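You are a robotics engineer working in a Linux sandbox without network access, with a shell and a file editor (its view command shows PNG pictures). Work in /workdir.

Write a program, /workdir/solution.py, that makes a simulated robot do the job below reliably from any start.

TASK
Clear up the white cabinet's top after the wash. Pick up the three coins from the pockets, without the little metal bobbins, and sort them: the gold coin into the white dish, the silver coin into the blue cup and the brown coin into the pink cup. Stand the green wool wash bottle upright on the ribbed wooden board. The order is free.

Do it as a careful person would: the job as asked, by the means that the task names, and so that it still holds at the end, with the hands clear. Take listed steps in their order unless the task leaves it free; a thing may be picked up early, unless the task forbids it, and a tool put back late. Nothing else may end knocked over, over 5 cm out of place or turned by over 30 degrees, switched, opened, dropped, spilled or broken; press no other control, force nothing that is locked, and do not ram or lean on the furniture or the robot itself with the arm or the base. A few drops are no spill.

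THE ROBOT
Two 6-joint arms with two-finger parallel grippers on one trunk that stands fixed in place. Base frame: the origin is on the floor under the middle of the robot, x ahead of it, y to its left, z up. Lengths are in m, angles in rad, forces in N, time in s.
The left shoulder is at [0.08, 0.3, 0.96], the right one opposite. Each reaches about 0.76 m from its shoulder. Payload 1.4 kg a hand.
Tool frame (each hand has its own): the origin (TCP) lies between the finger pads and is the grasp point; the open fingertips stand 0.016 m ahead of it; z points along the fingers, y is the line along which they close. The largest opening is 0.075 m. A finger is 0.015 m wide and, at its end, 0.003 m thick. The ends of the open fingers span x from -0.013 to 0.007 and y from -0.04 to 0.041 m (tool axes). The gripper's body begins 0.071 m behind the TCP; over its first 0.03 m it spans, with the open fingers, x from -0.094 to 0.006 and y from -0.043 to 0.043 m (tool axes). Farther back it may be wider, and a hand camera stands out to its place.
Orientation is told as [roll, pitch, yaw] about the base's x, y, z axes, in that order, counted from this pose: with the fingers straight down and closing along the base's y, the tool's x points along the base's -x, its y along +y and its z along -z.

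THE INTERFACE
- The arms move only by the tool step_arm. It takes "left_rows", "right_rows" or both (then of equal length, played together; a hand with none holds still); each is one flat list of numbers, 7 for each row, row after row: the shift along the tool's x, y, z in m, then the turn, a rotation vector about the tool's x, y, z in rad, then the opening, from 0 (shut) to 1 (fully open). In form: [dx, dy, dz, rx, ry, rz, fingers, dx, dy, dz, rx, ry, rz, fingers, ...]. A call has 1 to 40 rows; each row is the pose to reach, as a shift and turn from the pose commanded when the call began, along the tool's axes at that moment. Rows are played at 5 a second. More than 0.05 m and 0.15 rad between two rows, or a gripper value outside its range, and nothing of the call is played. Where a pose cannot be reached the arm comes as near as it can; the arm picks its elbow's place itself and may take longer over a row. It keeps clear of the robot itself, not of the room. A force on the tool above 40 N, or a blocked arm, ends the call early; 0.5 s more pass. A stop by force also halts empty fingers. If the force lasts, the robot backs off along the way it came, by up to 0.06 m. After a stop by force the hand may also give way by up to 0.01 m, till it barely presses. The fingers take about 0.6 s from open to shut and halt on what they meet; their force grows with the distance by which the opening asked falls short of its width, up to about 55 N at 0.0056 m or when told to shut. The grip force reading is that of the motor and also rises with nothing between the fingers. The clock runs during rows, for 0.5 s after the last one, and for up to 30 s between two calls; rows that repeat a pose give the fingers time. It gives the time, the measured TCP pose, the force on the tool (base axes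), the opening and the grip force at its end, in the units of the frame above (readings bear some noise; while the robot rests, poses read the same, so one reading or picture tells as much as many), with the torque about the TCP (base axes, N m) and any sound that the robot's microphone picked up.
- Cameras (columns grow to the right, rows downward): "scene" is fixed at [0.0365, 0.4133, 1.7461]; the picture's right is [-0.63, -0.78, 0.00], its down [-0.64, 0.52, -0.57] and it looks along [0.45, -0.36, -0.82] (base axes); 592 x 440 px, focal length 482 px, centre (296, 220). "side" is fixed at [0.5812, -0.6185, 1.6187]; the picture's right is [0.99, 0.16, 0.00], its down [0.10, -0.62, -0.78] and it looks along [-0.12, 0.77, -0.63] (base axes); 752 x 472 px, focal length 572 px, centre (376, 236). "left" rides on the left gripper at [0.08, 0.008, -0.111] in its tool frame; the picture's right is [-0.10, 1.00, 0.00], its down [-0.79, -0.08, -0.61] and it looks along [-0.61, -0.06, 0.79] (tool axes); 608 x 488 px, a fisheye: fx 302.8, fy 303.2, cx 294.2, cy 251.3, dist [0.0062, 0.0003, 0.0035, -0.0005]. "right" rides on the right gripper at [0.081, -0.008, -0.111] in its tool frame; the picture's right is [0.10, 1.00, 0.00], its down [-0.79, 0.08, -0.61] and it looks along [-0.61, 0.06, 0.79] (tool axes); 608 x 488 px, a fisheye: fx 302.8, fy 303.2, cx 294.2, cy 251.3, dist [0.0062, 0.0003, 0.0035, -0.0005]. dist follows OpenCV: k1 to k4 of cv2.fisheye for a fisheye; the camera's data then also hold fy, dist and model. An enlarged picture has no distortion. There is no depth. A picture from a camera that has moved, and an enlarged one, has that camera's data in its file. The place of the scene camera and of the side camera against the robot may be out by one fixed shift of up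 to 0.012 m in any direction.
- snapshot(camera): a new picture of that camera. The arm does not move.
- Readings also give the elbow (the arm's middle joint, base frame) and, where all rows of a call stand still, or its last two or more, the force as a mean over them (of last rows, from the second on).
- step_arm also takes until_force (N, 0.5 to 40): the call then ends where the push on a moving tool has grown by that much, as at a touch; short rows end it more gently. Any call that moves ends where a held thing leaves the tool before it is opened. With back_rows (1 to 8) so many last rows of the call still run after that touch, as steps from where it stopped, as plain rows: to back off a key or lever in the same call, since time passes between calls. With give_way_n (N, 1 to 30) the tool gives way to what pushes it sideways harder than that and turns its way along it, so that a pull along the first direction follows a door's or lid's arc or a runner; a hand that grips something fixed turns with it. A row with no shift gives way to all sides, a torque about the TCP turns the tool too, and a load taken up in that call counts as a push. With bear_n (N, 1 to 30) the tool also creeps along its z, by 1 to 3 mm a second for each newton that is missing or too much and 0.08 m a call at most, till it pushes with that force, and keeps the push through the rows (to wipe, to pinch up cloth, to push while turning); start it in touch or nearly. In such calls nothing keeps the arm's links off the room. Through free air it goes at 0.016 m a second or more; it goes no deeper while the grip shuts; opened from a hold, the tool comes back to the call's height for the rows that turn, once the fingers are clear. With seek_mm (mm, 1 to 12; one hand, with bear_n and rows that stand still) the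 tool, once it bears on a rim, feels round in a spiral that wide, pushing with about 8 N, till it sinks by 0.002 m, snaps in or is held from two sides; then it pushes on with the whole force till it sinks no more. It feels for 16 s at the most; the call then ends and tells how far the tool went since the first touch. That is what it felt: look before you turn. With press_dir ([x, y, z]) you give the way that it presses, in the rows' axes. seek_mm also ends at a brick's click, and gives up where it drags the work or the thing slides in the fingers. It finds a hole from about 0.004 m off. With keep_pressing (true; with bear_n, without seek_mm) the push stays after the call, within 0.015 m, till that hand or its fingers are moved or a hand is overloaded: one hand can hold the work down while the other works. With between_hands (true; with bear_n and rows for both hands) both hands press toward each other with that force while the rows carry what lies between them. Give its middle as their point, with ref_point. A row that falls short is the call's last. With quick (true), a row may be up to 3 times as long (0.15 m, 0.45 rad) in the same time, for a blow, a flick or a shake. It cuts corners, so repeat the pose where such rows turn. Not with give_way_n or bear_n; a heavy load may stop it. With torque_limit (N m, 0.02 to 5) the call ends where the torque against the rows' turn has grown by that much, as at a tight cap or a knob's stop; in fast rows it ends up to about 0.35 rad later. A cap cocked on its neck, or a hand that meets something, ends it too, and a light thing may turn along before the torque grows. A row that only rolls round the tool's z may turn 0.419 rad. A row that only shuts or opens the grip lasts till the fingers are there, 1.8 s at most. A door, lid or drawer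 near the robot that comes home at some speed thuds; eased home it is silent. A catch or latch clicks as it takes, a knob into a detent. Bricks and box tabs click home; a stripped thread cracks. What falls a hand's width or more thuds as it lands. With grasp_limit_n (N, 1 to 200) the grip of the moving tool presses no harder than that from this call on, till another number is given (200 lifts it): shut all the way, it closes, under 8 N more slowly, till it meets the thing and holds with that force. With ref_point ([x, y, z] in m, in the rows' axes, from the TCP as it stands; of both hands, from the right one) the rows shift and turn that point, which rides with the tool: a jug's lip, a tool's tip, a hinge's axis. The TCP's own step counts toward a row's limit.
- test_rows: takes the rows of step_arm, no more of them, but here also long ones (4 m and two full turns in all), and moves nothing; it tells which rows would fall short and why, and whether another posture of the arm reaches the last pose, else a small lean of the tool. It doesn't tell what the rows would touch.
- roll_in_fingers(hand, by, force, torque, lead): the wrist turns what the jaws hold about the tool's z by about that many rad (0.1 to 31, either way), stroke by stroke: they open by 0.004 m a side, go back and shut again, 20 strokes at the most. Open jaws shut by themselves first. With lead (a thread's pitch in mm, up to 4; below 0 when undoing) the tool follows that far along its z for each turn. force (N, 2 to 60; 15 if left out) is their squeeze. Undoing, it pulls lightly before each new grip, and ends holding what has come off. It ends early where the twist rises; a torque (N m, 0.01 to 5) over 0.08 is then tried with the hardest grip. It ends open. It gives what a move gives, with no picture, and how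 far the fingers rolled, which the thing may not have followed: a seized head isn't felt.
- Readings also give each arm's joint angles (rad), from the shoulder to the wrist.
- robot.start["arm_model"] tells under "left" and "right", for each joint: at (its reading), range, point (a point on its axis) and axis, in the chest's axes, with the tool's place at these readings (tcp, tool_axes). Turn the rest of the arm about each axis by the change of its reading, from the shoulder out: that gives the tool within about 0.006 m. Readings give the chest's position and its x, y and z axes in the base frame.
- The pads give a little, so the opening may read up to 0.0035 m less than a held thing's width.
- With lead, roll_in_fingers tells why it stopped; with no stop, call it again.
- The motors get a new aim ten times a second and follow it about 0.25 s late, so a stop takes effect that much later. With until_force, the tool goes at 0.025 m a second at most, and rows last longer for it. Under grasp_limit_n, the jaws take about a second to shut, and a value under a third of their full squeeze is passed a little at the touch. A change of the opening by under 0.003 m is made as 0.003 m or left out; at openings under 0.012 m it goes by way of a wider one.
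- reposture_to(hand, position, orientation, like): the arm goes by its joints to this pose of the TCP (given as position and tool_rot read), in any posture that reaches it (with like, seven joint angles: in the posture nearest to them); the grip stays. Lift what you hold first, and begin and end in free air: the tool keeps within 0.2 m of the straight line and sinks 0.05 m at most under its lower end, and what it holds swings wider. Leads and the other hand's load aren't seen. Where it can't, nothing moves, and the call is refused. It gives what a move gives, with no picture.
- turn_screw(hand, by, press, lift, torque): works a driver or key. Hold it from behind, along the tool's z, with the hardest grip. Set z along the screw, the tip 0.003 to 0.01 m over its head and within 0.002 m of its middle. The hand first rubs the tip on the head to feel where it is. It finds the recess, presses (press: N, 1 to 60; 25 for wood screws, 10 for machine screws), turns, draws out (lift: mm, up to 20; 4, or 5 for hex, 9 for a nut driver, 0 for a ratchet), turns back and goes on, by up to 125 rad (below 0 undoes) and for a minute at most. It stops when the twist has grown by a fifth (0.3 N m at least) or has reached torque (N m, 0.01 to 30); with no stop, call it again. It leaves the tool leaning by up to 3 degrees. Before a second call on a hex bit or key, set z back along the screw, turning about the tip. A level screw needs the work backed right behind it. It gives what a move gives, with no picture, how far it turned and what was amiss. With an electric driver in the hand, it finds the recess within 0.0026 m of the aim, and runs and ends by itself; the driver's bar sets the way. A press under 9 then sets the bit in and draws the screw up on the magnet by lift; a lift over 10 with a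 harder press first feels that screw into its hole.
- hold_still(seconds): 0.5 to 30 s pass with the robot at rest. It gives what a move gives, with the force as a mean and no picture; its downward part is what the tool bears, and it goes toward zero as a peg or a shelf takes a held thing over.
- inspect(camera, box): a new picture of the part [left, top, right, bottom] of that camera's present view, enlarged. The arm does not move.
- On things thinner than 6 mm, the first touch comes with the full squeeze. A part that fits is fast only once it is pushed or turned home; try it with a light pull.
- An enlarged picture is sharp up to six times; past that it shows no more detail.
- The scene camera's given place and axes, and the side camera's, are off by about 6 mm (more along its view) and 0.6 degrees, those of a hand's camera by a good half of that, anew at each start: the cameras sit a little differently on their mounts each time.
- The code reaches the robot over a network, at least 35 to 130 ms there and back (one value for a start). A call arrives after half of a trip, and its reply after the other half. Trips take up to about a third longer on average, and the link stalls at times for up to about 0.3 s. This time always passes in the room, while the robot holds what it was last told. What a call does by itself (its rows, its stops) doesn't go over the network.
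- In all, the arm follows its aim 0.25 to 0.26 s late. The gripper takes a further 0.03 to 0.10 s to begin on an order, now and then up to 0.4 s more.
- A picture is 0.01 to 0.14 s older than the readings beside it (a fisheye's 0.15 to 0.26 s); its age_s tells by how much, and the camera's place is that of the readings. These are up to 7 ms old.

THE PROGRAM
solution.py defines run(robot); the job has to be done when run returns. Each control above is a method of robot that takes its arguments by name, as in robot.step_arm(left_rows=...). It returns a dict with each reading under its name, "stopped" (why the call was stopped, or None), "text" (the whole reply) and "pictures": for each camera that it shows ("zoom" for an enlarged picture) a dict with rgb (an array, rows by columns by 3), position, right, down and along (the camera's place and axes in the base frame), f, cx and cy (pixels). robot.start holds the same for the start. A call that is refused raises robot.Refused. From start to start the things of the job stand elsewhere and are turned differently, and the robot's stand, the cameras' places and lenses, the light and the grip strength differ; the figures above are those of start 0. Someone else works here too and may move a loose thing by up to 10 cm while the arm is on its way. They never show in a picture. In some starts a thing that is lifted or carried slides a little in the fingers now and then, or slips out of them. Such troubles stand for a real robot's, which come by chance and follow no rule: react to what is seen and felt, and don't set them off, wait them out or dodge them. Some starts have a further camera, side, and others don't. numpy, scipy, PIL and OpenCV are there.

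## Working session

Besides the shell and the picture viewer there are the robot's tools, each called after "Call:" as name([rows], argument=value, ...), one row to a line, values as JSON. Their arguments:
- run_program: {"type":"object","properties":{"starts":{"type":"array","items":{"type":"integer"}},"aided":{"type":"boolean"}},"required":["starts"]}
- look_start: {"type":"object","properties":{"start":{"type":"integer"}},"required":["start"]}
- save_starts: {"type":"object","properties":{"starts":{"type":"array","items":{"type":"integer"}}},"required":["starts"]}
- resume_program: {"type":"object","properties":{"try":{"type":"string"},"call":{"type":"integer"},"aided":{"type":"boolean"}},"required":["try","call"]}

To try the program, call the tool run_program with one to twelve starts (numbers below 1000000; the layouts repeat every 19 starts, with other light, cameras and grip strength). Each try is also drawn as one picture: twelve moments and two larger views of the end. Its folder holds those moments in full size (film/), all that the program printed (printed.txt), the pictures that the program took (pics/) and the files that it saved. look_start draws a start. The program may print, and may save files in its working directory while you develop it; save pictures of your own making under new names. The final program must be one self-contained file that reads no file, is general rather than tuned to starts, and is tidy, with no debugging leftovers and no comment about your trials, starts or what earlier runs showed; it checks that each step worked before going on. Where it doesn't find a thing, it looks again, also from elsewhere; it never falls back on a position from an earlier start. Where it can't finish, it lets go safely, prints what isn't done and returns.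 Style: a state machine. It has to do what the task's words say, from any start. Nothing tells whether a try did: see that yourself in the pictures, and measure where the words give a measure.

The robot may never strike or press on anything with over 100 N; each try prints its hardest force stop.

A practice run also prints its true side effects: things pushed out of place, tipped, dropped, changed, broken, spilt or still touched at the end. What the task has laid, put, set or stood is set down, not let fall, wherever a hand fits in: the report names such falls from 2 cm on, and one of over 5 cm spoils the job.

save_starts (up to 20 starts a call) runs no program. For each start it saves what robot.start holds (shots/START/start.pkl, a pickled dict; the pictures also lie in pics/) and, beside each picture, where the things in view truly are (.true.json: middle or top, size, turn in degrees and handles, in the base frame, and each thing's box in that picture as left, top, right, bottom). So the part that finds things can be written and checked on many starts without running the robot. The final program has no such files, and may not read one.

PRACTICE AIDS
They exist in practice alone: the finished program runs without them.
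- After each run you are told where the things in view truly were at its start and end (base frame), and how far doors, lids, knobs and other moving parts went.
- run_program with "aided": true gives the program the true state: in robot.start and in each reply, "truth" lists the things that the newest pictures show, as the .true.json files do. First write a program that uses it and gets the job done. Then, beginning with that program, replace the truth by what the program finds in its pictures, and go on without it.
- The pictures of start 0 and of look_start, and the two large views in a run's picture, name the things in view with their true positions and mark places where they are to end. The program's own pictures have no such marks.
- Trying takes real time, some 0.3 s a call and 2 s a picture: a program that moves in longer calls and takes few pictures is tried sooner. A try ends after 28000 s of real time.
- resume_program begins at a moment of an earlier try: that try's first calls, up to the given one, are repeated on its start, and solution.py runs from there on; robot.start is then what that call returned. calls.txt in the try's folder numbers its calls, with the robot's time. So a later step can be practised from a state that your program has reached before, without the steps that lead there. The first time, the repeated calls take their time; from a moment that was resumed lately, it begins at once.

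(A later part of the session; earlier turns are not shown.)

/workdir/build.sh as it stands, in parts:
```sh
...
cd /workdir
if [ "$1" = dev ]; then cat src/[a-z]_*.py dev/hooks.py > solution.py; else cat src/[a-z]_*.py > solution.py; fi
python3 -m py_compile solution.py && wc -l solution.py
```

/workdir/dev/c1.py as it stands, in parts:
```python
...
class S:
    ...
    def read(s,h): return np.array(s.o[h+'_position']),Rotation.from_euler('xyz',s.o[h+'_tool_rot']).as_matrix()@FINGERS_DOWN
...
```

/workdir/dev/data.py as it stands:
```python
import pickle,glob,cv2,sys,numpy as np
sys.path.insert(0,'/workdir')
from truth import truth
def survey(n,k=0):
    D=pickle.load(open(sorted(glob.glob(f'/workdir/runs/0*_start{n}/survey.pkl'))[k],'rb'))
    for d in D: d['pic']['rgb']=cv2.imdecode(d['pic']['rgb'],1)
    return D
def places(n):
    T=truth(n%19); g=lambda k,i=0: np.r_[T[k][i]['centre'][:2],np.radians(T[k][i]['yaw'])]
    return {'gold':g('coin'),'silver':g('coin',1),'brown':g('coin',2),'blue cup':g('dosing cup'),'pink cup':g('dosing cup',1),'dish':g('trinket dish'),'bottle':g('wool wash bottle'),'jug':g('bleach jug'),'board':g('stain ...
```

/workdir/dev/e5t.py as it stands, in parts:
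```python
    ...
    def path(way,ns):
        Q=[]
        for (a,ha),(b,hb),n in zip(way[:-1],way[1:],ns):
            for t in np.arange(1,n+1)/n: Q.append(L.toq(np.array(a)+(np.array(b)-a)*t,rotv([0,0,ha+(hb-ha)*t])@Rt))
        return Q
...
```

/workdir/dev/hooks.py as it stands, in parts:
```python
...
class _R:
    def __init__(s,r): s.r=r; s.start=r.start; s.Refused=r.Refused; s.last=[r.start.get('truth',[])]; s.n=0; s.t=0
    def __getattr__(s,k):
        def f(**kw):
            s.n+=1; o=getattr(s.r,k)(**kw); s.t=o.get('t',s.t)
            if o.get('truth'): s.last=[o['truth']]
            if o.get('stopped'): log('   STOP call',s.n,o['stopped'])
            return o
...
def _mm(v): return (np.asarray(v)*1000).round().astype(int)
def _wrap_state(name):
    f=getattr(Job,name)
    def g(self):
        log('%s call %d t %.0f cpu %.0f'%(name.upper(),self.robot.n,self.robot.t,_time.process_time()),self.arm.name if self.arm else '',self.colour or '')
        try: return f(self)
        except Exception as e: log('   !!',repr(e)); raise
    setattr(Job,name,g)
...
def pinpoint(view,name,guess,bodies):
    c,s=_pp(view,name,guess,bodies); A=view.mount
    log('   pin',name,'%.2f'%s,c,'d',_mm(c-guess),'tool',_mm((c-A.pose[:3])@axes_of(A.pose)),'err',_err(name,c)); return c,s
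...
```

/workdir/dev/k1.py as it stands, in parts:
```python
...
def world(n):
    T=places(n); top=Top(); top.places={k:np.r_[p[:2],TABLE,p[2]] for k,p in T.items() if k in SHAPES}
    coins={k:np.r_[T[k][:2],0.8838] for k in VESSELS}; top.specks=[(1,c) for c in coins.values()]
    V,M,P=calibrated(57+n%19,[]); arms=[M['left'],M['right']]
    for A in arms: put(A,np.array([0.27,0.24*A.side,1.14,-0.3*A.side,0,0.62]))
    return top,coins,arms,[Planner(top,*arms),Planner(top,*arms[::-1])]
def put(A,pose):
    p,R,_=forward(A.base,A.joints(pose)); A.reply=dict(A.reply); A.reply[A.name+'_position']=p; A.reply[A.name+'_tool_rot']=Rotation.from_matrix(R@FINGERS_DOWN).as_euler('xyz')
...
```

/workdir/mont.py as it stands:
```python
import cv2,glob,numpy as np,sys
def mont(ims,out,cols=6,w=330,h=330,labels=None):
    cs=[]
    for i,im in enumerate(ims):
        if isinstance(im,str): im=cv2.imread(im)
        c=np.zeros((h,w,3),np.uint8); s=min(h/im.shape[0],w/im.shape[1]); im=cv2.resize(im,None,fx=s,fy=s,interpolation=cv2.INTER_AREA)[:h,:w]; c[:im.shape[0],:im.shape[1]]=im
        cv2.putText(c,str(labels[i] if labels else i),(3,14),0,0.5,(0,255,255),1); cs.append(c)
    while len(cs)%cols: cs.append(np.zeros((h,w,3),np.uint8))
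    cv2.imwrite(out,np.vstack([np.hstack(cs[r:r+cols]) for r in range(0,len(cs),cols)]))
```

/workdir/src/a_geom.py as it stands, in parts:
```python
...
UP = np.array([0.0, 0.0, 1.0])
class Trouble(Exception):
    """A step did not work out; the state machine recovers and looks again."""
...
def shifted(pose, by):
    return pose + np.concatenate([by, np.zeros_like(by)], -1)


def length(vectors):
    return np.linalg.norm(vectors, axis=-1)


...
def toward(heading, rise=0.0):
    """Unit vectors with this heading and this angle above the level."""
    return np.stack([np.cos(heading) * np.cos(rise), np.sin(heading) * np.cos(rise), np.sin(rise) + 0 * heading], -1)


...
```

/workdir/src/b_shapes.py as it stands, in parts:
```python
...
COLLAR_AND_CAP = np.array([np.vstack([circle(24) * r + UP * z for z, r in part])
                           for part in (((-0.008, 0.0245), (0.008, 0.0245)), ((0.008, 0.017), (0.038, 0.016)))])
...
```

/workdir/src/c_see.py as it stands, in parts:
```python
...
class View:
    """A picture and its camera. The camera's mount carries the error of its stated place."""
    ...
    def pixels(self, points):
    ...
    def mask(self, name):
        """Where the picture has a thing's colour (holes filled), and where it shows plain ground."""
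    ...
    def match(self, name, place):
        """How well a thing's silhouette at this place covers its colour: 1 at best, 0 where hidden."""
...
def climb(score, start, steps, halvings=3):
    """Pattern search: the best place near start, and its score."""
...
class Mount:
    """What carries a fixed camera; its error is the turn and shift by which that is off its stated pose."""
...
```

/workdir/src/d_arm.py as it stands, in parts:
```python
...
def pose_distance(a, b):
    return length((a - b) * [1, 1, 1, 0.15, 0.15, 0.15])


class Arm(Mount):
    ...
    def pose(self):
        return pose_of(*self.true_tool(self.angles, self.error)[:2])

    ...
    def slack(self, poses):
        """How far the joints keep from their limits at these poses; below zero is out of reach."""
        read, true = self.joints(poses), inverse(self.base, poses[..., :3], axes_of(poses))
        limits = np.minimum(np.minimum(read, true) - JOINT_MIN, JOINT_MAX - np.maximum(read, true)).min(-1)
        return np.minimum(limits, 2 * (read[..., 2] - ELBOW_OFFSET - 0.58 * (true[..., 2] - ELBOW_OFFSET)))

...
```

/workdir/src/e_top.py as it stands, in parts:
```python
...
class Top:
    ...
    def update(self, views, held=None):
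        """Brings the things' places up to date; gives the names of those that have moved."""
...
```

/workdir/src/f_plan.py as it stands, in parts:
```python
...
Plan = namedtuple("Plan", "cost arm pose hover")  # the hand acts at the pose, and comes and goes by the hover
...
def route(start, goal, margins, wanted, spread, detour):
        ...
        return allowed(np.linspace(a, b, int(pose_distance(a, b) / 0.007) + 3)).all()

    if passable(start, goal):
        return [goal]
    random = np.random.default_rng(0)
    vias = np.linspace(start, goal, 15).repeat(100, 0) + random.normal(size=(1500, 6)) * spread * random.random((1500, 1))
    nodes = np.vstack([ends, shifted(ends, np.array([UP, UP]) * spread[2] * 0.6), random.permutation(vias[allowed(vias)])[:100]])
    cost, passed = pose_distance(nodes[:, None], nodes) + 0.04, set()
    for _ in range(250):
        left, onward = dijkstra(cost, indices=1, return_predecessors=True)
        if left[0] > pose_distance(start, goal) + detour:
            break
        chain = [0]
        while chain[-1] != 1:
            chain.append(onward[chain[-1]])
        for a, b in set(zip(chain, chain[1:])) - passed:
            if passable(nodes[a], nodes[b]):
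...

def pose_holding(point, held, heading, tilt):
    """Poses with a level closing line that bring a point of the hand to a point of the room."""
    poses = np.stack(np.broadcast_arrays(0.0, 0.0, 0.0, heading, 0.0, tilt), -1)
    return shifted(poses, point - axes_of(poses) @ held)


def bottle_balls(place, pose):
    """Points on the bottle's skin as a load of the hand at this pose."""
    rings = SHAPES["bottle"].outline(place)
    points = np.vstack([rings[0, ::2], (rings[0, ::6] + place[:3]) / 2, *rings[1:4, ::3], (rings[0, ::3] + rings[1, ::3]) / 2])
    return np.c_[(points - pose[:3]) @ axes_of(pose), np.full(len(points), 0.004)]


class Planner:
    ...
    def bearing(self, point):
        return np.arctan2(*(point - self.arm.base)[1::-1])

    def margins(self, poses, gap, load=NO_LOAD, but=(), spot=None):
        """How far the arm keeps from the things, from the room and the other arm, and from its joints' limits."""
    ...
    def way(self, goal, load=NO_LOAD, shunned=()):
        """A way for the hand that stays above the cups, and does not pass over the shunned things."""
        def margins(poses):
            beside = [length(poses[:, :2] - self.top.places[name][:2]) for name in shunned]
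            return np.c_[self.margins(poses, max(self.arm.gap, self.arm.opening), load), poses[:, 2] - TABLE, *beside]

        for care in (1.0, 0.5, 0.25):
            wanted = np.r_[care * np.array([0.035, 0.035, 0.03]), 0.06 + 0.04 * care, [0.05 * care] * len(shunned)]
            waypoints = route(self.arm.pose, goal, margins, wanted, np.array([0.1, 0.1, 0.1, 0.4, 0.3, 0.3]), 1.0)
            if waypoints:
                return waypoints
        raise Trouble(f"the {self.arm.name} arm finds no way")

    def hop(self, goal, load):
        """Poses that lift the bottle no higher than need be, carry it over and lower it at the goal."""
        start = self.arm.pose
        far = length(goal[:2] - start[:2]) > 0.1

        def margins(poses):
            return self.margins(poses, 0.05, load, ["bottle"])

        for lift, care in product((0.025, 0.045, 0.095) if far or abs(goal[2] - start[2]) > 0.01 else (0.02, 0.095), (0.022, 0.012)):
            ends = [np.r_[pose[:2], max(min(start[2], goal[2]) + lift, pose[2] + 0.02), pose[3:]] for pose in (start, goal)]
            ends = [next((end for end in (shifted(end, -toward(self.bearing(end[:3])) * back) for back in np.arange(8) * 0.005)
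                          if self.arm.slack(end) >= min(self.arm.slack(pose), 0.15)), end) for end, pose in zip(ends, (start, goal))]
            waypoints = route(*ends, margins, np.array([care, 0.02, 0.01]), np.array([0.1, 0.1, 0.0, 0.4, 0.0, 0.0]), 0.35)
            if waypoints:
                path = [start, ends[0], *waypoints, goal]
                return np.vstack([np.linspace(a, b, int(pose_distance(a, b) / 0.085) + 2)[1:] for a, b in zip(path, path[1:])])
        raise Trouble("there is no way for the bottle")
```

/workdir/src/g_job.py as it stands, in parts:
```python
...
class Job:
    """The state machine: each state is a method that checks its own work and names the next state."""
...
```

Call:
run_program(starts=[0], aided=true)

```text
start 0: the program ran to its end; ended at 226 s after 154 calls; force stops 0; side effects: none; picture: runs/024_start0/film.png
truly, at the start (base frame, m): coin middle [0.46, -0.035, 0.883], turned -90.0 degrees; trinket dish middle [0.633, -0.052, 0.882], turned -148.0 degrees; coin middle [0.44, 0.045, 0.883], turned -90.0 degrees; dosing cup middle [0.668, 0.099, 0.901], turned -83.0 degrees; coin middle [0.44, 0.125, 0.883], turned -90.0 degrees; dosing cup middle [0.64, 0.184, 0.901], turned -104.0 degrees; wool wash bottle middle [0.743, 0.211, 0.993], turned 85.0 degrees; stain board middle [0.44, 0.345, 0.879], turned -117.0 degrees; bobbin middle [0.44, 0.125, 0.876], turned -90.0 degrees; steel bobbin middle [0.44, 0.045, 0.876], turned -90.0 degrees; steel bobbin middle [0.46, -0.035, 0.876], turned -90.0 degrees; washer cancel button middle [0.33, 0.614, 0.75], slid to -0.0 (shut 0.0, open 0.004); bleach jug middle [0.62, 0.369, 1.053], turned -90.0 degrees; washer start button middle [0.33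, 0.662, 0.75], slid to -0.0 (shut 0.0, open 0.004); butane regulator middle [0.587, 0.295, 0.609], turned to 0.0 degrees (shut 90.0, open 0.0); limescale remover bottle middle [0.448, -0.146, 0.555], turned -94.0 degrees
truly, at the end (base frame, m): coin middle [0.632, -0.054, 0.879], turned -82.0 degrees; trinket dish middle [0.633, -0.052, 0.882], turned -148.0 degrees; coin middle [0.676, 0.095, 0.875], turned -48.0 degrees; dosing cup middle [0.668, 0.099, 0.901], turned -83.0 degrees; dosing cup middle [0.64, 0.184, 0.901], turned -103.0 degrees; wool wash bottle middle [0.743, 0.212, 0.993], turned 85.0 degrees; stain board middle [0.44, 0.345, 0.879], turned -117.0 degrees; bobbin middle [0.44, 0.125, 0.876], turned -90.0 degrees; steel bobbin middle [0.44, 0.046, 0.876], turned -91.0 degrees; bleach jug cap middle [0.62, 0.37, 1.227], turned -90.0 degrees; steel bobbin middle [0.46, -0.035, 0.876], turned -90.0 degrees; bleach jug middle [0.62, 0.369, 1.053], turned -90.0 degrees
truly, parts that move: washer cancel button slides from 0 (shut) to 4 (open) mm: -0 at the start, -0 to -0 on the way, -0 at the end; washer start button slides from 0 (shut) to 4 (open) mm: -0 at the start, -0 to -0 on the way, -0 at the end; butane regulator turns from 90 (shut) to 0 (open) degrees: 0 at the start, 0 to 0 on the way, 0 at the end; washer wall switch turns from -7 (shut) to 7 (open) degrees: 7 at the start, 7 to 7 on the way, 7 at the end
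CARRY_BOTTLE: there is no way for the bottle
CARRY_BOTTLE: there is no way for the bottle
CARRY_BOTTLE: there is no way for the bottle
CARRY_BOTTLE: there is no way for the bottle
CARRY_BOTTLE: there is no way for the bottle
Not done: the wool wash bottle does not stand on the board.
```

```bash
cd /workdir; wc -l src/*; cut -c1-250 runs/024_start0/log.txt | head -120
```

```text
  114 src/a_geom.py
   71 src/b_shapes.py
  286 src/c_see.py
  185 src/d_arm.py
  108 src/e_top.py
  190 src/f_plan.py
  374 src/g_job.py
 1328 total
CALIBRATE call 0 t 0 cpu 0  
   moved {'dish': ([0.628, -0.054], '[-5 -2]')}
   specks 0.77(0.456,-0.036) 0.67(0.436,0.124) 0.58(0.436,0.044) 0.34(0.498,0.492) 0.34(0.482,0.490) 0.34(0.458,0.492) stands False
   errs {'jug': '[-6 -2]', 'bottle': '[-8 -1]', 'board': '[-6 -2]', 'blue cup': '[-6 -1]', 'pink cup': '[-7 -1]', 'dish': '[-5 -2]'} [(array([  3,  -8,  -5, -30,  -5,  51,   0,   1,   2]), array([-10,  -2,   0])), (array([ -1,  -1,  -2,  -2,   9, -52
CHOOSE call 14 t 17 cpu 4  
REACH_COIN call 14 t 17 cpu 4  
   plan 0.0 right [ 0.452 -0.039  0.891  0.581  0.     0.35 ] q [ 0.59  0.66  1.3   0.83 -0.01  0.06]
   coin 0.39 [ 0.459 -0.035  0.886] d [3 1 3] tool [-6  0 56] err [-1  0  3] hsv [39.55  0.59  0.71]
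REACH_COIN call 20 t 25 cpu 6 right gold
   plan 0.1 right [ 0.455 -0.037  0.893  0.569  0.     0.357] q [ 0.59  0.66  1.29  0.84 -0.02  0.07]
GRIP_COIN call 20 t 25 cpu 7 right gold
   coin 0.39 [ 0.459 -0.035  0.887] d [0 0 0] tool [ 2  0 28] err [-1  0  4] hsv [39.11  0.57  0.72]
   coin 0.33 [ 0.459 -0.034  0.886] d [ 0  0 -1] tool [-6 -1  6] err [-1  1  3] hsv [39.51  0.55  0.74]
   coin 0.38 [ 0.461 -0.036  0.886] d [ 2 -2  0] tool [ 1 -2  7] err [ 1 -1  3] hsv [39.38  0.56  0.75]
   coin 0.33 [ 0.461 -0.037  0.887] d [ 0 -1  0] tool [-6 -1  6] err [ 1 -2  4] hsv [39.47  0.55  0.74]
   fingers 0.000: gap 0.0450 -> 0.0236 at [ 0.452 -0.041  0.89   0.574  0.004  0.34 ] ([0.46, -0.035, 0.883], 0) -> ([0.459, -0.035, 0.883], 0)
CARRY_COIN call 34 t 42 cpu 10 right gold
   plan 1.5 right [ 0.622 -0.059  0.899  0.716 -0.003  0.751] q [ 0.36  0.95  0.9   0.58  0.23 -0.22]
RELEASE_COIN call 39 t 45 cpu 11 right gold
   fingers 0.000: gap 0.0236 -> 0.0236 at [ 0.623 -0.059  0.9    0.719 -0.002  0.757] ([0.631, -0.055, 0.896], 24) -> ([0.631, -0.055, 0.896], 24)
   fingers 0.031: gap 0.0236 -> 0.0316 at [ 0.625 -0.058  0.9    0.719 -0.003  0.761] ([0.631, -0.055, 0.896], 24) -> ([0.632, -0.054, 0.879], 0)
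SURVEY call 47 t 55 cpu 12 right gold
   specks 0.70(0.456,-0.040) 0.65(0.436,0.122) 0.50(0.434,0.042) 0.31(0.510,0.490) stands False
CHOOSE call 52 t 60 cpu 14 right gold
REACH_COIN call 52 t 60 cpu 14 right 
   plan 0.0 left [ 0.432  0.124  0.891 -0.445  0.     0.311] q [-0.43  0.49  1.57  0.81 -0.   -0.04]
   coin 0.41 [0.439 0.123 0.887] d [3 1 3] tool [-4  2 54] err [-1 -2  4] hsv [21.95  0.85  0.53]
REACH_COIN call 58 t 65 cpu 15 left brown
   plan 0.0 left [ 0.435  0.125  0.894 -0.438  0.     0.319] q [-0.43  0.49  1.56  0.81  0.   -0.04]
GRIP_COIN call 58 t 65 cpu 16 left brown
   coin 0.37 [0.44  0.125 0.886] d [1 2 0] tool [-5  2 25] err [0 0 3] hsv [22.41  0.85  0.46]
   coin 0.41 [0.44  0.125 0.887] d [0 0 0] tool [-3 -2  6] err [0 0 4] hsv [22.24  0.6   0.67]
   fingers 0.000: gap 0.0450 -> 0.0236 at [ 0.436  0.129  0.891 -0.439  0.005  0.312] ([0.44, 0.125, 0.883], 0) -> ([0.441, 0.126, 0.883], 0)
CARRY_COIN call 66 t 78 cpu 18 left brown
   plan 5.6 left [0.626 0.183 0.947 0.006 0.003 0.976] q [-0.25  0.62  1.44  0.17  0.22 -0.19]
RELEASE_COIN call 71 t 82 cpu 19 left brown
   pin pink cup 0.55 [0.635 0.186 0.879] d [2 3 9] tool [65  3 72] err [-5  2]
   fingers 0.000: gap 0.0236 -> 0.0236 at [ 0.627  0.185  0.954 -0.     0.006  0.975] ([0.633, 0.182, 0.949], 38) -> ([0.633, 0.182, 0.949], 38)
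   fingers 0.031: gap 0.0236 -> 0.0304 at [0.627 0.185 0.953 0.    0.007 0.973] ([0.633, 0.182, 0.949], 38) -> ([0.637, 0.182, 0.875], 180)
SURVEY call 79 t 91 cpu 20 left brown
   specks 0.69(0.456,-0.040) 0.63(0.436,0.120) 0.51(0.434,0.042) 0.32(0.504,0.490) 0.31(0.482,0.490) 0.28(0.532,0.492) stands False
CHOOSE call 84 t 96 cpu 22 left brown
REACH_COIN call 84 t 96 cpu 22 left 
   plan 0.0 left [ 0.43   0.045  0.891 -0.601  0.     0.346] q [-0.59  0.61  1.4   0.83  0.   -0.04]
   coin 0.53 [0.438 0.043 0.888] d [4 1 4] tool [-11   5  54] err [-2 -2  5] hsv [204.96   0.03   0.8 ]
REACH_COIN call 90 t 102 cpu 24 left silver
   plan 0.1 left [ 0.434  0.046  0.895 -0.588  0.     0.355] q [-0.59  0.61  1.39  0.84  0.   -0.05]
GRIP_COIN call 90 t 102 cpu 25 left silver
   coin 0.50 [0.44  0.045 0.888] d [2 2 0] tool [-6  4 23] err [0 0 5] hsv [208.75   0.04   0.86]
   coin 0.48 [0.441 0.045 0.888] d [1 0 0] tool [-4  0  7] err [1 0 5] hsv [208.26   0.04   0.87]
   fingers 0.000: gap 0.0446 -> 0.0236 at [ 0.436  0.05   0.892 -0.588  0.003  0.35 ] ([0.44, 0.045, 0.883], 0) -> ([0.441, 0.046, 0.883], 0)
CARRY_COIN call 98 t 115 cpu 27 left silver
   plan 5.7 left [ 0.654  0.096  0.947  0.179 -0.007  1.013] q [-0.43  0.89  0.97  0.4   0.51 -0.41]
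RELEASE_COIN call 103 t 120 cpu 28 left silver
   pin blue cup 0.56 [0.663 0.097 0.878] d [ 1 -1  8] tool [62  0 72] err [-5 -2]
   fingers 0.000: gap 0.0236 -> 0.0236 at [ 0.657  0.095  0.959  0.182 -0.011  1.018] ([0.663, 0.093, 0.954], 38) -> ([0.663, 0.093, 0.954], 38)
   fingers 0.031: gap 0.0236 -> 0.0316 at [ 0.659  0.093  0.961  0.177 -0.02   1.028] ([0.663, 0.093, 0.954], 38) -> ([0.676, 0.095, 0.875], 0)
SURVEY call 111 t 129 cpu 29 left silver
   specks 0.68(0.456,-0.038) 0.62(0.436,0.120) 0.57(0.438,0.040) 0.34(0.510,0.492) 0.31(0.480,0.492) 0.30(0.450,0.492) stands False
CHOOSE call 116 t 134 cpu 31 left silver
REACH_BOTTLE call 116 t 134 cpu 31 left silver
   plan 0.0 left [0.735 0.21  1.113 0.281 0.    1.65 ] q [-0.26  0.83  1.01 -0.31  0.54 -0.  ]
GRIP_BOTTLE call 121 t 142 cpu 33 left silver
   pin bottle 0.26 [0.75  0.218 1.119] d [15  8  6] tool [-1  2 82] err [7 7]
   pin bottle 0.20 [0.75  0.221 1.125] d [0 4 6] tool [-4  3  1] err [ 7 10]
   pin bottle 0.20 [0.75  0.219 1.128] d [ 0 -2  2] tool [ 2 -1  0] err [7 8]
   fingers 0.000: gap 0.0750 -> 0.0465 at [ 0.75   0.22   1.129  0.258 -0.007  1.736] ([0.743, 0.211, 0.993], 0) -> ([0.743, 0.212, 0.993], 0)
CARRY_BOTTLE call 126 t 150 cpu 34 left silver
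   plan 0.3 left [ 0.434  0.344  1.132  0.548 -0.007  1.736] q [-0.18 -0.35  2.48 -0.73  0.72  0.09]
   !! Trouble('there is no way for the bottle')
RECOVER call 126 t 150 cpu 45 left silver
CARRY_BOTTLE call 131 t 163 cpu 46 left silver
   plan 0.3 left [ 0.434  0.344  1.133  0.551 -0.007  1.737] q [-0.19 -0.34  2.47 -0.74  0.73  0.09]
   !! Trouble('there is no way for the bottle')
RECOVER call 131 t 163 cpu 58 left silver
CARRY_BOTTLE call 136 t 176 cpu 59 left silver
   plan 0.3 left [ 0.434  0.344  1.132  0.551 -0.007  1.737] q [-0.19 -0.35  2.47 -0.74  0.73  0.09]
   !! Trouble('there is no way for the bottle')
RECOVER call 136 t 176 cpu 71 left silver
CARRY_BOTTLE call 141 t 189 cpu 72 left silver
   plan 0.3 left [ 0.433  0.345  1.132  0.552 -0.007  1.738] q [-0.18 -0.35  2.48 -0.74  0.73  0.09]
   !! Trouble('there is no way for the bottle')
RECOVER call 141 t 189 cpu 83 left silver
CARRY_BOTTLE call 146 t 203 cpu 84 left silver
   plan 0.3 left [ 0.433  0.345  1.132  0.552 -0.007  1.739] q [-0.18 -0.35  2.48 -0.74  0.73  0.09]
   !! Trouble('there is no way for the bottle')
RECOVER call 146 t 203 cpu 96 left silver
   fingers 0.067: gap 0.0465 -> 0.0667 at [ 0.75   0.22   1.129  0.257 -0.007  1.739] ([0.743, 0.212, 0.993], 0) -> ([0.743, 0.212, 0.993], 0)
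SURVEY call 149 t 220 cpu 96 left silver
   moved {'bottle': ([0.737, 0.215], '[-6  3]')}
   specks 0.69(0.456,-0.038) 0.60(0.436,0.120) 0.59(0.436,0.042) 0.32(0.506,0.490) 0.31(0.476,0.490) stands False
CHOOSE call 154 t 226 cpu 98 left silver
FINISH call 154 t 226 cpu 98 left silver
END 154 225.8
```

View /workdir/runs/024_start0/film.png

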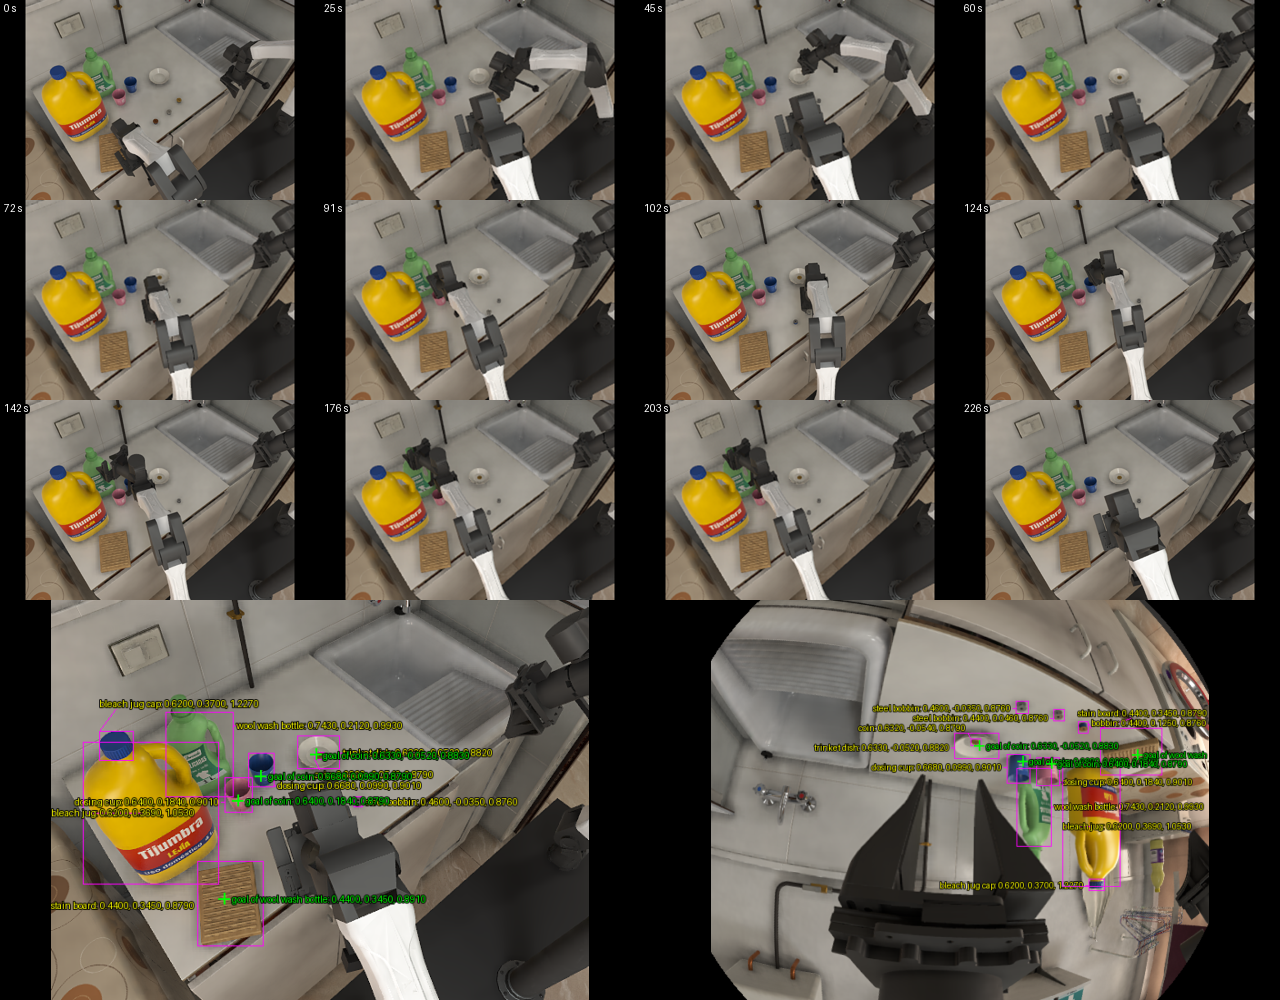

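```bash
cd /workdir; ls runs/024_start0/pics | grep -v json | tr '\n' ' ' | tail -c 700; echo; grep errs runs/024_start0/log.txt; cat runs/024_start0/pics/123_left.json | head -c 900
```

```text
 087_right.png 094_scene.png 095_side.png 096_left.png 097_right.png 100_scene.png 101_side.png 102_left.png 103_right.png 104_zoom.png 106_left.png 107_zoom.png 110_left.png 111_zoom.png 116_scene.png 117_side.png 118_left.png 119_right.png 121_scene.png 122_side.png 123_left.png 124_right.png 130_scene.png 131_side.png 132_left.png 133_right.png 136_scene.png 137_side.png 138_left.png 139_right.png 141_left.png 143_left.png 148_scene.png 149_side.png 150_left.png 151_right.png 154_scene.png 155_side.png 156_left.png 157_right.png 160_scene.png 161_side.png 162_left.png 163_right.png 166_scene.png 167_side.png 168_left.png 169_right.png 175_scene.png 176_side.png 177_left.png 178_right.png 
   errs {'jug': '[-6 -2]', 'bottle': '[-8 -1]', 'board': '[-6 -2]', 'blue cup': '[-6 -1]', 'pink cup': '[-7 -1]', 'dish': '[-5 -2]'} [(array([  3,  -8,  -5, -30,  -5,  51,   0,   1,   2]), array([-10,  -2,   0])), (array([ -1,  -1,  -2,  -2,   9, -52,   0,  -2,   1]), array([-1,  0,  0]))]
{"position": [0.5255, 0.0747, 0.9426], "right": [-0.155, 0.9863, 0.0568], "down": [-0.0624, -0.0672, 0.9958], "along": [0.9859, 0.1509, 0.072], "f": 302.8, "cx": 294.2, "cy": 251.3, "fy": 303.2, "dist": [0.0062, 0.0003, 0.0035, -0.0005], "model": "fisheye", "age_s": 0.24}
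```

```bash
cd /workdir; python3 - <<'E'
p='dev/hooks.py'; s=open(p).read()
s=s.replace("        try: return f(self)\n","        _dump(self,name)\n        try: return f(self)\n")
s=s.replace("def _wrap_state(name):",'''def _dump(J,name):
    arm=lambda a:{k:({x:y for x,y in v.items() if x not in('pictures','arm_model','truth')} if k=='reply' else v) for k,v in vars(a).items() if k!='robot'}
    _D.append(_pk.dumps(dict(state=name,call=J.robot.n,pic=J.robot.p.copy(),top=vars(J.top),arms=[arm(a) for a in J.arms],mounts={k:m.error for k,m in J.mounts.items()},arm=J.arm and J.arm.name,plan=J.plan and (J.plan.cost,J.plan.pose,J.plan.hover),spot=J.spot,colour=J.colour,truth=J.robot.last)))
    _pk.dump(_D,open('states.pkl','wb'))
def _wrap_state(name):''')
s=s.replace("s.n=0; s.t=0","s.n=0; s.t=0; s.p={}").replace("            if o.get('truth')","            if k=='snapshot': s.p[kw['camera']]=s.n\n            if o.get('truth')")
open(p,'w').write(s)
E
cat >> dev/lib.py <<'E'
import json,os
def pic(path):
    d=json.load(open(path[:-4]+'.json')); d['rgb']=cv2.imread(path)[...,::-1].copy(); return d
def states(run): return [pickle.loads(x) for x in pickle.load(open(glob.glob(f'/workdir/runs/{run}*')[0]+'/states.pkl','rb'))]
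def restore(run,call,state=None):
    d=glob.glob(f'/workdir/runs/{run}*')[0]; S=[s for s in states(run) if s['call']==call and state in(None,s['state'])][0]
    st={'pictures':{c:pic(f'{d}/pics/000_{c}.png') for c in S['mounts']}}; st.update(S['arms'][0]['reply'])
    J=Job(types.SimpleNamespace(start=st)); vars(J.top).update(S['top'])
    for a,v in zip(J.arms,S['arms']): vars(a).update(v)
    for k,e in S['mounts'].items(): J.mounts[k].error=e
    J.arm=J.mounts.get(S['arm']); J.plan=S['plan'] and Plan(S['plan'][0],J.arm,*S['plan'][1:]); J.spot,J.colour,J.truth,J.dir,J.S=S['spot'],S['colour'],S['truth'][0],d,S
    return J
E
head -30 runs/024_start0/calls.txt; cat > /tmp/h.py <<'E'
__name__='x'; exec(open('dev/k1.py').read())
top,coins,arms,PL=world(0); A=arms[0]; p=PL[0]; A.error=np.array([3,-8,-5,-30,-5,51,0,1,2])/1000
for k in top.places: top.places[k][:2]+=[-0.006,-0.002]
B=top.places['bottle']=np.r_[0.75,0.219,0.885,np.radians(85)]; g=np.array([0.75,0.22,1.129,0.258,-0.007,1.736]); put(A,g)
goal=np.array([0.434,0.344,1.132,0.548,-0.007,1.736]); load=bottle_balls(B,g)
print(p.margins(np.array([g,shifted(g,UP*0.095),shifted(goal,UP*0.09),goal]),0.05,load,['bottle'])*1000)
r0=route
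def route(*a):
    t=time.time(); r=r0(*a); print(a[3],r,time.time()-t); return r
p.hop(goal,load)
E
python3 /tmp/h.py
```

```text
1 2.0 s step_arm
2 2.7 s reposture_to
3 6.1 s step_arm
4 8.1 s step_arm
5 8.8 s reposture_to
6 12.4 s step_arm
7 12.4 s snapshot
8 12.5 s snapshot
9 14.7 s step_arm
10 16.8 s step_arm
11 16.9 s snapshot
12 16.9 s snapshot
13 17.0 s snapshot
14 17.1 s snapshot
15 24.8 s step_arm
16 24.8 s snapshot
17 24.9 s snapshot
18 24.9 s snapshot
19 25.0 s snapshot
20 25.8 s inspect
21 29.3 s step_arm
22 29.3 s snapshot
23 29.4 s inspect
24 31.9 s step_arm
25 32.0 s snapshot
26 32.0 s inspect
27 33.9 s step_arm
28 34.0 s snapshot
29 34.0 s inspect
30 36.0 s step_arm
[[ 31.32  89.79  48.23]
 [ 30.68  46.16 -20.  ]
 [ 80.18 104.85  61.77]
 [ -4.   105.9   40.42]]
[0.02 0.02 0.01] None 2.2614996433258057
[0.01 0.02 0.01] None 1.7911198139190674
[0.02 0.02 0.01] None 1.8386211395263672
[0.01 0.02 0.01] None 1.7997875213623047
[0.02 0.02 0.01] None 1.6821489334106445
[0.01 0.02 0.01] None 1.6995255947113037Traceback (most recent call last):
  File "/tmp/h.py", line 10, in <module>
    p.hop(goal,load)
    ~~~~~^^^^^^^^^^^
  File "/workdir/src/f_plan.py", line 190, in hop
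    raise Trouble("there is no way for the bottle")
x.Trouble: there is no way for the bottle
```

```bash
cd /workdir; python3 - <<'E'
p='src/f_plan.py'; s=open(p).read()
old=s[s.index('def route('):s.index('    for _ in range(250)')]
new='''def route(start, goal, margins, wanted, spread, rise, detour):
    """Waypoints from start to goal that keep the wanted margins, but for near the ends; or None.

    They are drawn round the straight line and up to rise above it, and checked only as they are needed.
    """
    ends = np.array([start, goal])
    least = np.minimum(margins(ends), wanted) - 0.003

    def allowed(poses):
        funnels = least + 0.25 * pose_distance(poses[:, None], ends)[..., None]
        return (margins(poses) > np.minimum(funnels.min(1), wanted)).all(-1)

    def passable(a, b):
        return allowed(np.linspace(a, b, int(pose_distance(a, b) / 0.007) + 3)).all()

    if passable(start, goal):
        return [goal]
    random, count = np.random.default_rng(0), 1500
    vias = start + (goal - start) * np.clip(random.uniform(-0.2, 1.2, (count, 1)), 0, 1)
    vias += random.normal(size=(count, 6)) * spread * random.random((count, 1))
    vias[:, 2] += rise * np.minimum(1.5 * random.random(count), 1)
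    nodes = np.vstack([ends, vias[allowed(vias)][:120]])
    cost, passed = pose_distance(nodes[:, None], nodes) + 0.04, set()
'''
s=s.replace(old,new).replace("range(250)","range(400)")
s=s.replace("np.array([0.1, 0.1, 0.1, 0.4, 0.3, 0.3]), 1.0)","np.array([0.1, 0.1, 0.08, 0.4, 0.3, 0.3]), 0.05, 1.0)")
old=s[s.index('    def hop('):]
new='''    def hop(self, goal, load):
        """Poses that lift the bottle no higher than need be, carry it over and lower it at the goal."""
        def margins(poses):
            return self.margins(poses, 0.05, load, ["bottle"])

        def lifted(pose):
            ways = shifted(np.tile(pose, (8, 1)), 0.02 * UP - np.outer(np.arange(8) * 0.002, toward(self.bearing(pose[:3]))))
            return ways[np.argmax(np.minimum(self.arm.slack(ways), 0.1))]

        start = self.arm.pose
        for care, rise in ((0.022, 0.025), (0.022, 0.08), (0.013, 0.08)):
            waypoints = route(lifted(start), lifted(goal), margins, np.array([care, 0.02, 0.01]),
                              np.array([0.1, 0.1, 0.0, 0.4, 0.0, 0.0]), rise, 0.45)
            if waypoints:
                path = [start, lifted(start), *waypoints, goal]
                return np.vstack([np.linspace(a, b, int(pose_distance(a, b) / 0.085) + 2)[1:] for a, b in zip(path, path[1:])])
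        raise Trouble("there is no way for the bottle")
'''
s=s.replace(old,new); open(p,'w').write(s)
E
python3 /tmp/h.py; python3 dev/k1.py 0 2 3 5 7 8 9 11 12 14 15 16 17 18 | grep -v '^gold\|^silv\|^brow'
```

```text
[[ 31.32  89.79  48.23]
 [ 30.68  46.16 -20.  ]
 [ 80.18 104.85  61.77]
 [ -4.   105.9   40.42]]
[0.02 0.02 0.01] None 3.0880627632141113
[0.02 0.02 0.01] None 3.217402696609497
[0.01 0.02 0.01] None 3.0882582664489746
== 0 [array([-11.,  -0.,   3.]), array([-5.,  1.,  2.])]
there is no way for the bottle
bott l [  0.    0.2 280.  560.4] [0.27 0.   1.67] short 0 q [ 0.96 -0.32  0.5  -0.01] [-0.35  2.41 -0.57  0.67  0.02] lift -1113 [1] 1.6 11.2
== 2 [array([18.,  1., -1.]), array([9., 0., 2.])]
bott l [  0.   0. 280. 284.] [-0.31  0.    1.65] short 0 q [ 1.18 -0.49 -0.3   0.01] [ 0.03  2.05 -0.67 -0.32  0.01] lift 63 [1, 16] 1.6 0.8
== 3 [array([11.,  6., -1.]), array([8., 1., 3.])]
bott l [  0.    0.1 280.1 561.2] [-0.19  0.    1.71] short 0 q [ 1.   -0.47  0.04 -0.  ] [-0.31  2.42 -0.77 -0.72 -0.13] lift 105 [1, 22] 1.5 6.7
== 5 [array([11., -1.,  1.]), array([-11.,   3.,   5.])]
bott l [  0.    0.  280.  560.5] [0.17 0.   1.65] short 0 q [ 1.18 -0.47  0.42  0.  ] [-0.14  2.21 -0.64 -0.19 -0.05] lift 58 [1, 19] 1.5 0.9
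== 7 [array([17.,  6., -1.]), array([1., 2., 0.])]
bott r [4.5 1.3 4.2 0.3] [0.39 0.   1.92] short 10 q [ 0.51 -0.52  0.01  0.03] [ 0.45  1.8  -1.05 -0.15 -0.03] lift 57 [1, 22] 1.5 0.4
== 8 [array([-15.,  -2.,   5.]), array([19., -0., -3.])]
bott l [0.  0.2 2.9 0.2] [-0.09  0.    1.65] short 0 q [ 1.09 -0.32  0.22  0.05] [-0.4   2.42 -0.5  -0.68 -0.03] lift 103 [1, 18] 1.5 3.9
== 9 [array([-14.,   5.,   2.]), array([ 6.,  0., -4.])]
bott l [  2.1   1.1 280.    0.4] [-0.18  0.    1.89] short 5 q [ 0.62 -0.48  0.01 -0.01] [-0.26  2.61 -1.16  0.71  0.28] lift 103 [1, 22] 1.9 4.4
== 11 [array([4., 8., 1.]), array([-0.,  2., -1.])]
bott r [0.2 1.2 0.  0.8] [0.32 0.   1.65] short 0 q [ 1.01 -0.35 -0.06 -0.04] [ 0.64  1.24 -0.45  0.84  0.05] lift 108 [1, 25] 1.5 4.3
== 12 [array([-21.,   3.,   1.]), array([-20.,  -6.,   7.])]
bott l [  0.    0.  280.    0.1] [-0.29  0.    1.65] short 0 q [ 1.08 -0.29 -0.11  0.01] [-0.13  2.22 -0.54 -0.62 -0.04] lift 56 [1, 17] 1.8 0.4
== 14 [array([3., 6., 2.]), array([0., 6., 7.])]
bott l [0.  0.2 0.  0.2] [-0.09  0.    1.65] short 0 q [ 1.63 -0.59  0.36  0.01] [-0.48  2.46 -0.52  0.67  0.05] lift 60 [1, 16] 1.4 0.4
== 15 [array([-4.,  5.,  2.]), array([-1., -8.,  8.])]
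bott l [  0.2   0.2 280.  560.7] [-0.14  0.    1.82] short 1 q [ 0.83 -0.52  0.01  0.01] [-0.11  2.4  -1.01 -0.55 -0.15] lift 111 [1, 21] 1.9 7.4
== 16 [array([12.,  5., -2.]), array([ 9., -2.,  2.])]
bott l [  0.    0.3 280.6   0.3] [0.31 0.   1.67] short 0 q [ 1.02 -0.44  0.64  0.06] [-0.57  2.5  -0.55  0.68  0.07] lift 115 [2, 20] 1.6 9.5
== 17 [array([13., -5., -1.]), array([-1., -1., -0.])]
bott r [0.  0.1 0.  0. ] [0.63 0.   1.68] short 0 q [ 0.93 -0.34  0.04 -0.03] [ 0.78  1.02 -0.34  0.07 -0.03] lift 56 [1, 17] 1.9 0.4
== 18 [array([-5.,  7.,  1.]), array([ 8.,  4., -0.])]
bott l [  1.2   0.3 280.    0.4] [0.72 0.   1.76] short 2 q [ 0.69 -0.52  1.    0.33] [-0.31  2.48 -0.84  0.75  0.22] lift 90 [2, 25] 1.4 5.3Traceback (most recent call last):
  File "/tmp/h.py", line 10, in <module>
    p.hop(goal,load)
    ~~~~~^^^^^^^^^^^
  File "/workdir/src/f_plan.py", line 195, in hop
    raise Trouble("there is no way for the bottle")
x.Trouble: there is no way for the bottle
```

```bash
cd /workdir; python3 - <<'E'
p='src/f_plan.py'; s=open(p).read()
old=s[s.index('    random, count = np.random.default_rng(0), 1500'):s.index('def pose_holding')]
new='''    random, count = np.random.default_rng(0), 2000
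    vias = start + (goal - start) * np.clip(random.uniform(-0.2, 1.2, (count, 1)), 0, 1)
    vias += random.normal(size=(count, 6)) * spread * random.random((count, 1))
    vias[:, 2] += rise * np.minimum(1.5 * random.random(count), 1)
    nodes = np.vstack([ends, vias[allowed(vias)][:500]])
    spans, passed = pose_distance(nodes[:, None], nodes), set()
    cost = np.where(spans < 0.12, spans + 10 * spans**2 + 0.02, 0)
    for _ in range(200):
        onward = dijkstra(cost, indices=1, return_predecessors=True)[1]
        if onward[0] < 0:
            break
        chain = [0]
        while chain[-1] != 1:
            chain.append(onward[chain[-1]])
        for a, b in set(zip(chain, chain[1:])) - passed:
            if passable(nodes[a], nodes[b]):
                passed.add((a, b))
            else:
                cost[a, b] = cost[b, a] = 0
        if passed.issuperset(zip(chain, chain[1:])):
            waypoints = []
            while len(chain) > 1:
                chain = chain[next((k for k in range(len(chain) - 1, 1, -1) if passable(nodes[chain[0]], nodes[chain[k]])), 1):]
                waypoints.append(nodes[chain[0]])
            return waypoints
    return None


'''
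s=s.replace(old,new).replace("spread, rise, detour):","spread, rise):").replace("0.05, 1.0)","0.05)").replace("rise, 0.45)","rise)")
open(p,'w').write(s)
E
python3 /tmp/h.py; python3 dev/k1.py 0 1 2 3 5 7 8 9 11 12 14 15 16 17 18 | awk '/^gold|^silv|^brow/{printf "%s %s %s %s | ",$(NF-4),$(NF-3),$(NF-2),$NF; next} /^==/{printf "%s ",$2; next} {print substr($0,index($0,"lift"))}'
```

```text
[[ 31.32  89.79  48.23]
 [ 30.68  46.16 -20.  ]
 [ 80.18 104.85  61.77]
 [ -4.   105.9   40.42]]
[0.02 0.02 0.01] None 0.4070284366607666
[0.02 0.02 0.01] [array([ 0.74,  0.2 ,  1.19,  0.19, -0.01,  1.74]), array([ 0.69,  0.19,  1.2 ,  0.3 , -0.01,  1.74]), array([ 0.57,  0.18,  1.22,  0.38, -0.01,  1.74]), array([ 0.52,  0.23,  1.2 ,  0.6 , -0.01,  1.74]), array([ 0.43,  0.34,  1.15,  0.55, -0.01,  1.74])] 0.5630178451538086
0 [1, 3, 1] 0.3 | [1, 2, 1] 0.2 | [1, 2, 1] 0.2 | lift 102 [1, 25] 1.6 0.7
1 [1, 2, 1] 0.2 | [1, 2, 1] 0.3 | [1, 4, 1] 0.3 | lift 58 [2, 19] 1.5 0.6
2 [1, 2, 1] 0.2 | [1, 3, 1] 0.2 | [1, 2, 1] 0.4 | lift 47 [1, 14] 1.7 0.6
3 [1, 2, 1] 0.3 | [1, 2, 1] 0.2 | [1, 2, 1] 0.3 | lift 106 [1, 23] 1.5 0.6
5 [1, 2, 1] 0.2 | [1, 3, 1] 0.5 | [1, 3, 1] 0.2 | lift 52 [1, 17] 1.5 0.3
7 [1, 2, 1] 0.3 | [1, 2, 1] 0.3 | [1, 2, 1] 0.2 | lift 56 [1, 22] 1.5 0.3
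8 [1, 3, 1] 0.2 | [2, 2, 1] 0.3 | [1, 2, 1] 0.3 | lift 47 [1, 20] 1.5 0.4
9 [1, 3, 1] 0.3 | [1, 3, 1] 0.4 | [1, 2, 1] 0.2 | lift 56 [1, 27] 1.8 0.4
11 [1, 2, 1] 0.2 | [2, 2, 1] 0.4 | [2, 2, 1] 0.4 | lift 102 [1, 25] 1.6 0.7
12 [1, 3, 3] 0.6 | [1, 2, 1] 0.3 | [1, 2, 1] 0.3 | lift 54 [1, 19] 1.4 0.3
14 [1, 3, 2] 0.4 | [2, 3, 1] 0.4 | [2, 3, 1] 0.3 | lift 54 [1, 16] 1.6 0.3
15 [1, 3, 2] 0.4 | [1, 2, 1] 0.2 | [1, 3, 1] 0.2 | lift 111 [1, 23] 1.5 0.7
16 [2, 3, 1] 0.6 | [1, 4, 1] 0.3 | [2, 3, 1] 0.5 | lift 108 [2, 21] 2.3 1.2
17 [1, 3, 1] 0.3 | [2, 3, 1] 0.5 | [2, 4, 1] 0.6 | lift 50 [1, 17] 2.0 0.3
18 [1, 2, 1] 0.2 | [1, 2, 1] 0.2 | [1, 2, 1] 0.2 | lift 102 [2, 18] 1.6 0.8
```

```bash
cd /workdir; cat > /tmp/c.py <<'E'
exec(open('dev/lib.py').read())
ims=[]
for n in(138,141,143):
    v=View(pic(f'runs/024_start0/pics/{n}_left.png'),Mount()); own=v.mask('bottle')[0]
    g=np.array([0.745,0.215,1.113])
    g=climb(lambda p:v.match('bottle',p),np.r_[g-UP*0.243,1.48],[0.004,0.004,0.004,0.1])[0]; print(g); g=g[:3]+UP*0.243
    c,s=pinpoint(v,'bottle',g,COLLAR_AND_CAP); print(c,s,length(c-v.place))
    k=5; im=cv2.resize(v.picture['rgb'][...,::-1],None,fx=k,fy=k,interpolation=cv2.INTER_CUBIC)
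    cs,_=cv2.findContours(cv2.resize(own.astype(np.uint8),None,fx=k,fy=k,interpolation=0),0,1); cv2.drawContours(im,cs,-1,(255,0,0),1)
    for b in COLLAR_AND_CAP:
        for r in b.reshape(2,-1,3): cv2.polylines(im,[((v.pixels(c+r)+0.5)*k-0.5).round().astype(np.int32)],True,(0,0,255),1)
    u=(v.pixels(c)*k).astype(int); ims.append(im[u[1]-350:u[1]+350,u[0]-320:u[0]+320])
mont(ims,'m0.png',3,640,700)
E
python3 /tmp/c.py
```

```text
[0.87 0.24 0.98 0.95]
[0.92 0.26 1.22] 0.12605354 0.40966881334967664
[0.84 0.22 1.   2.03]
[0.81 0.23 1.21] 0.14890313 0.24551023917748027
[0.84 0.22 1.01 1.91]
[0.81 0.22 1.21] 0.14399526 0.2395864284557804
```

View /workdir/m0.png

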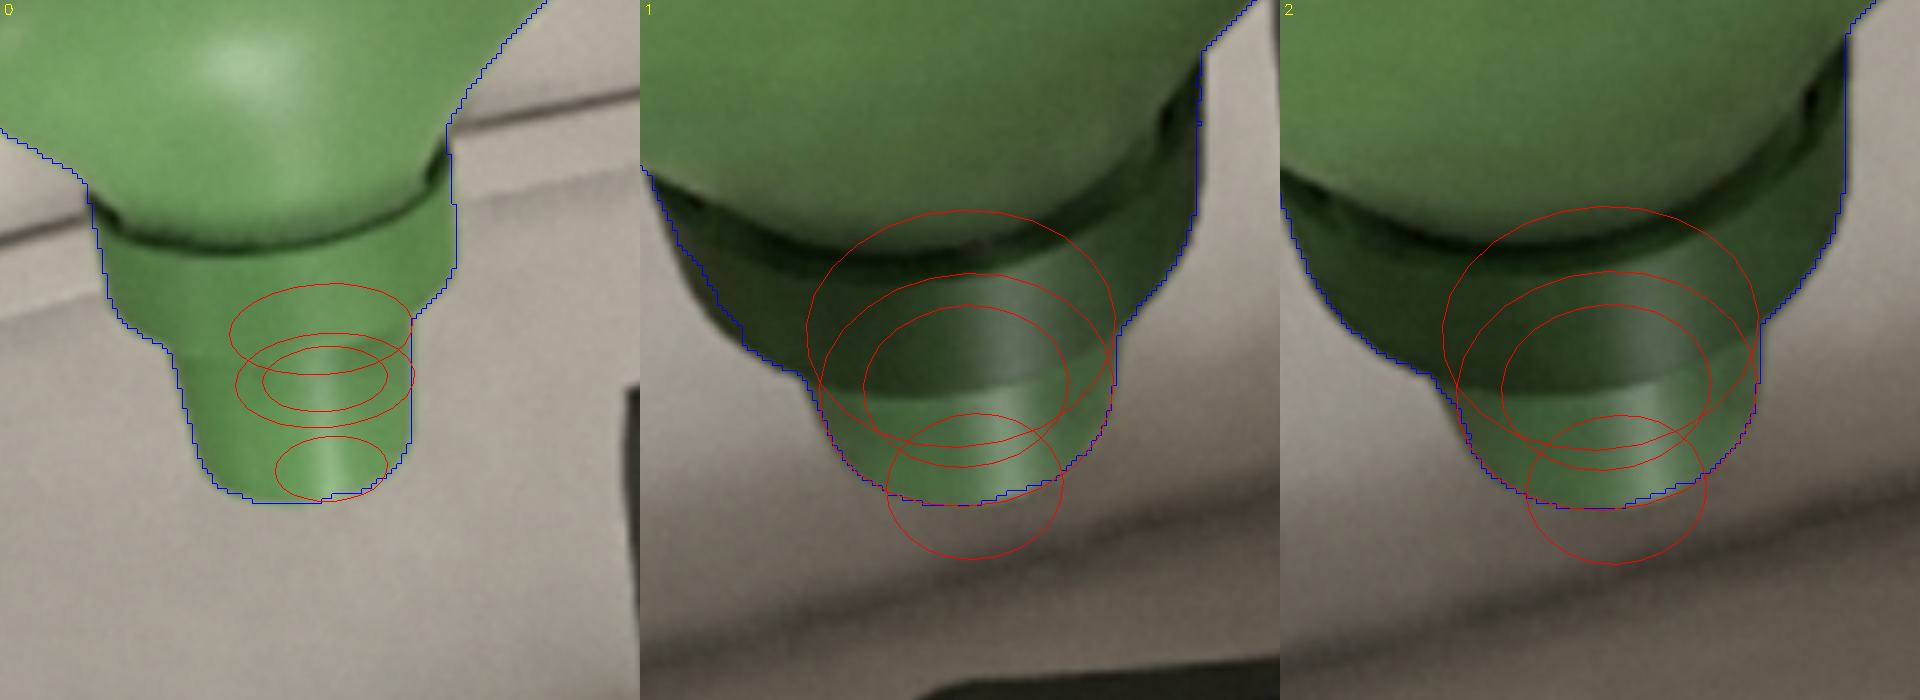

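```bash
cd /workdir; sed -i 's/^    g=climb.*$/    A=Arm(types.SimpleNamespace(start=S0),"left"); A.error=np.array([3,-8,-5,-30,-5,51,0,1,2])\/1000; v=View(v.picture,A); A.locate_camera([v]); print(A.camera_shift*1000); g=np.array([0.745,0.215,1.118])/; s/^ims=\[\]/ims=[]; S0=pickle.load(open("shots\/0\/start.pkl","rb")); np.set_printoptions(precision=4)/' /tmp/c.py; python3 /tmp/c.py
```

```text
[-1.4833  2.8854  2.1438]
[0.7488 0.2174 1.1185] 0.25626346 0.2044997270682632
[2.0452 2.8534 6.2993]
[0.754  0.2222 1.1214] 0.19799098 0.13565232125525595
[-1.5827  2.8629  2.5108]
[0.749  0.2184 1.1251] 0.2154765 0.12995982890218513
```

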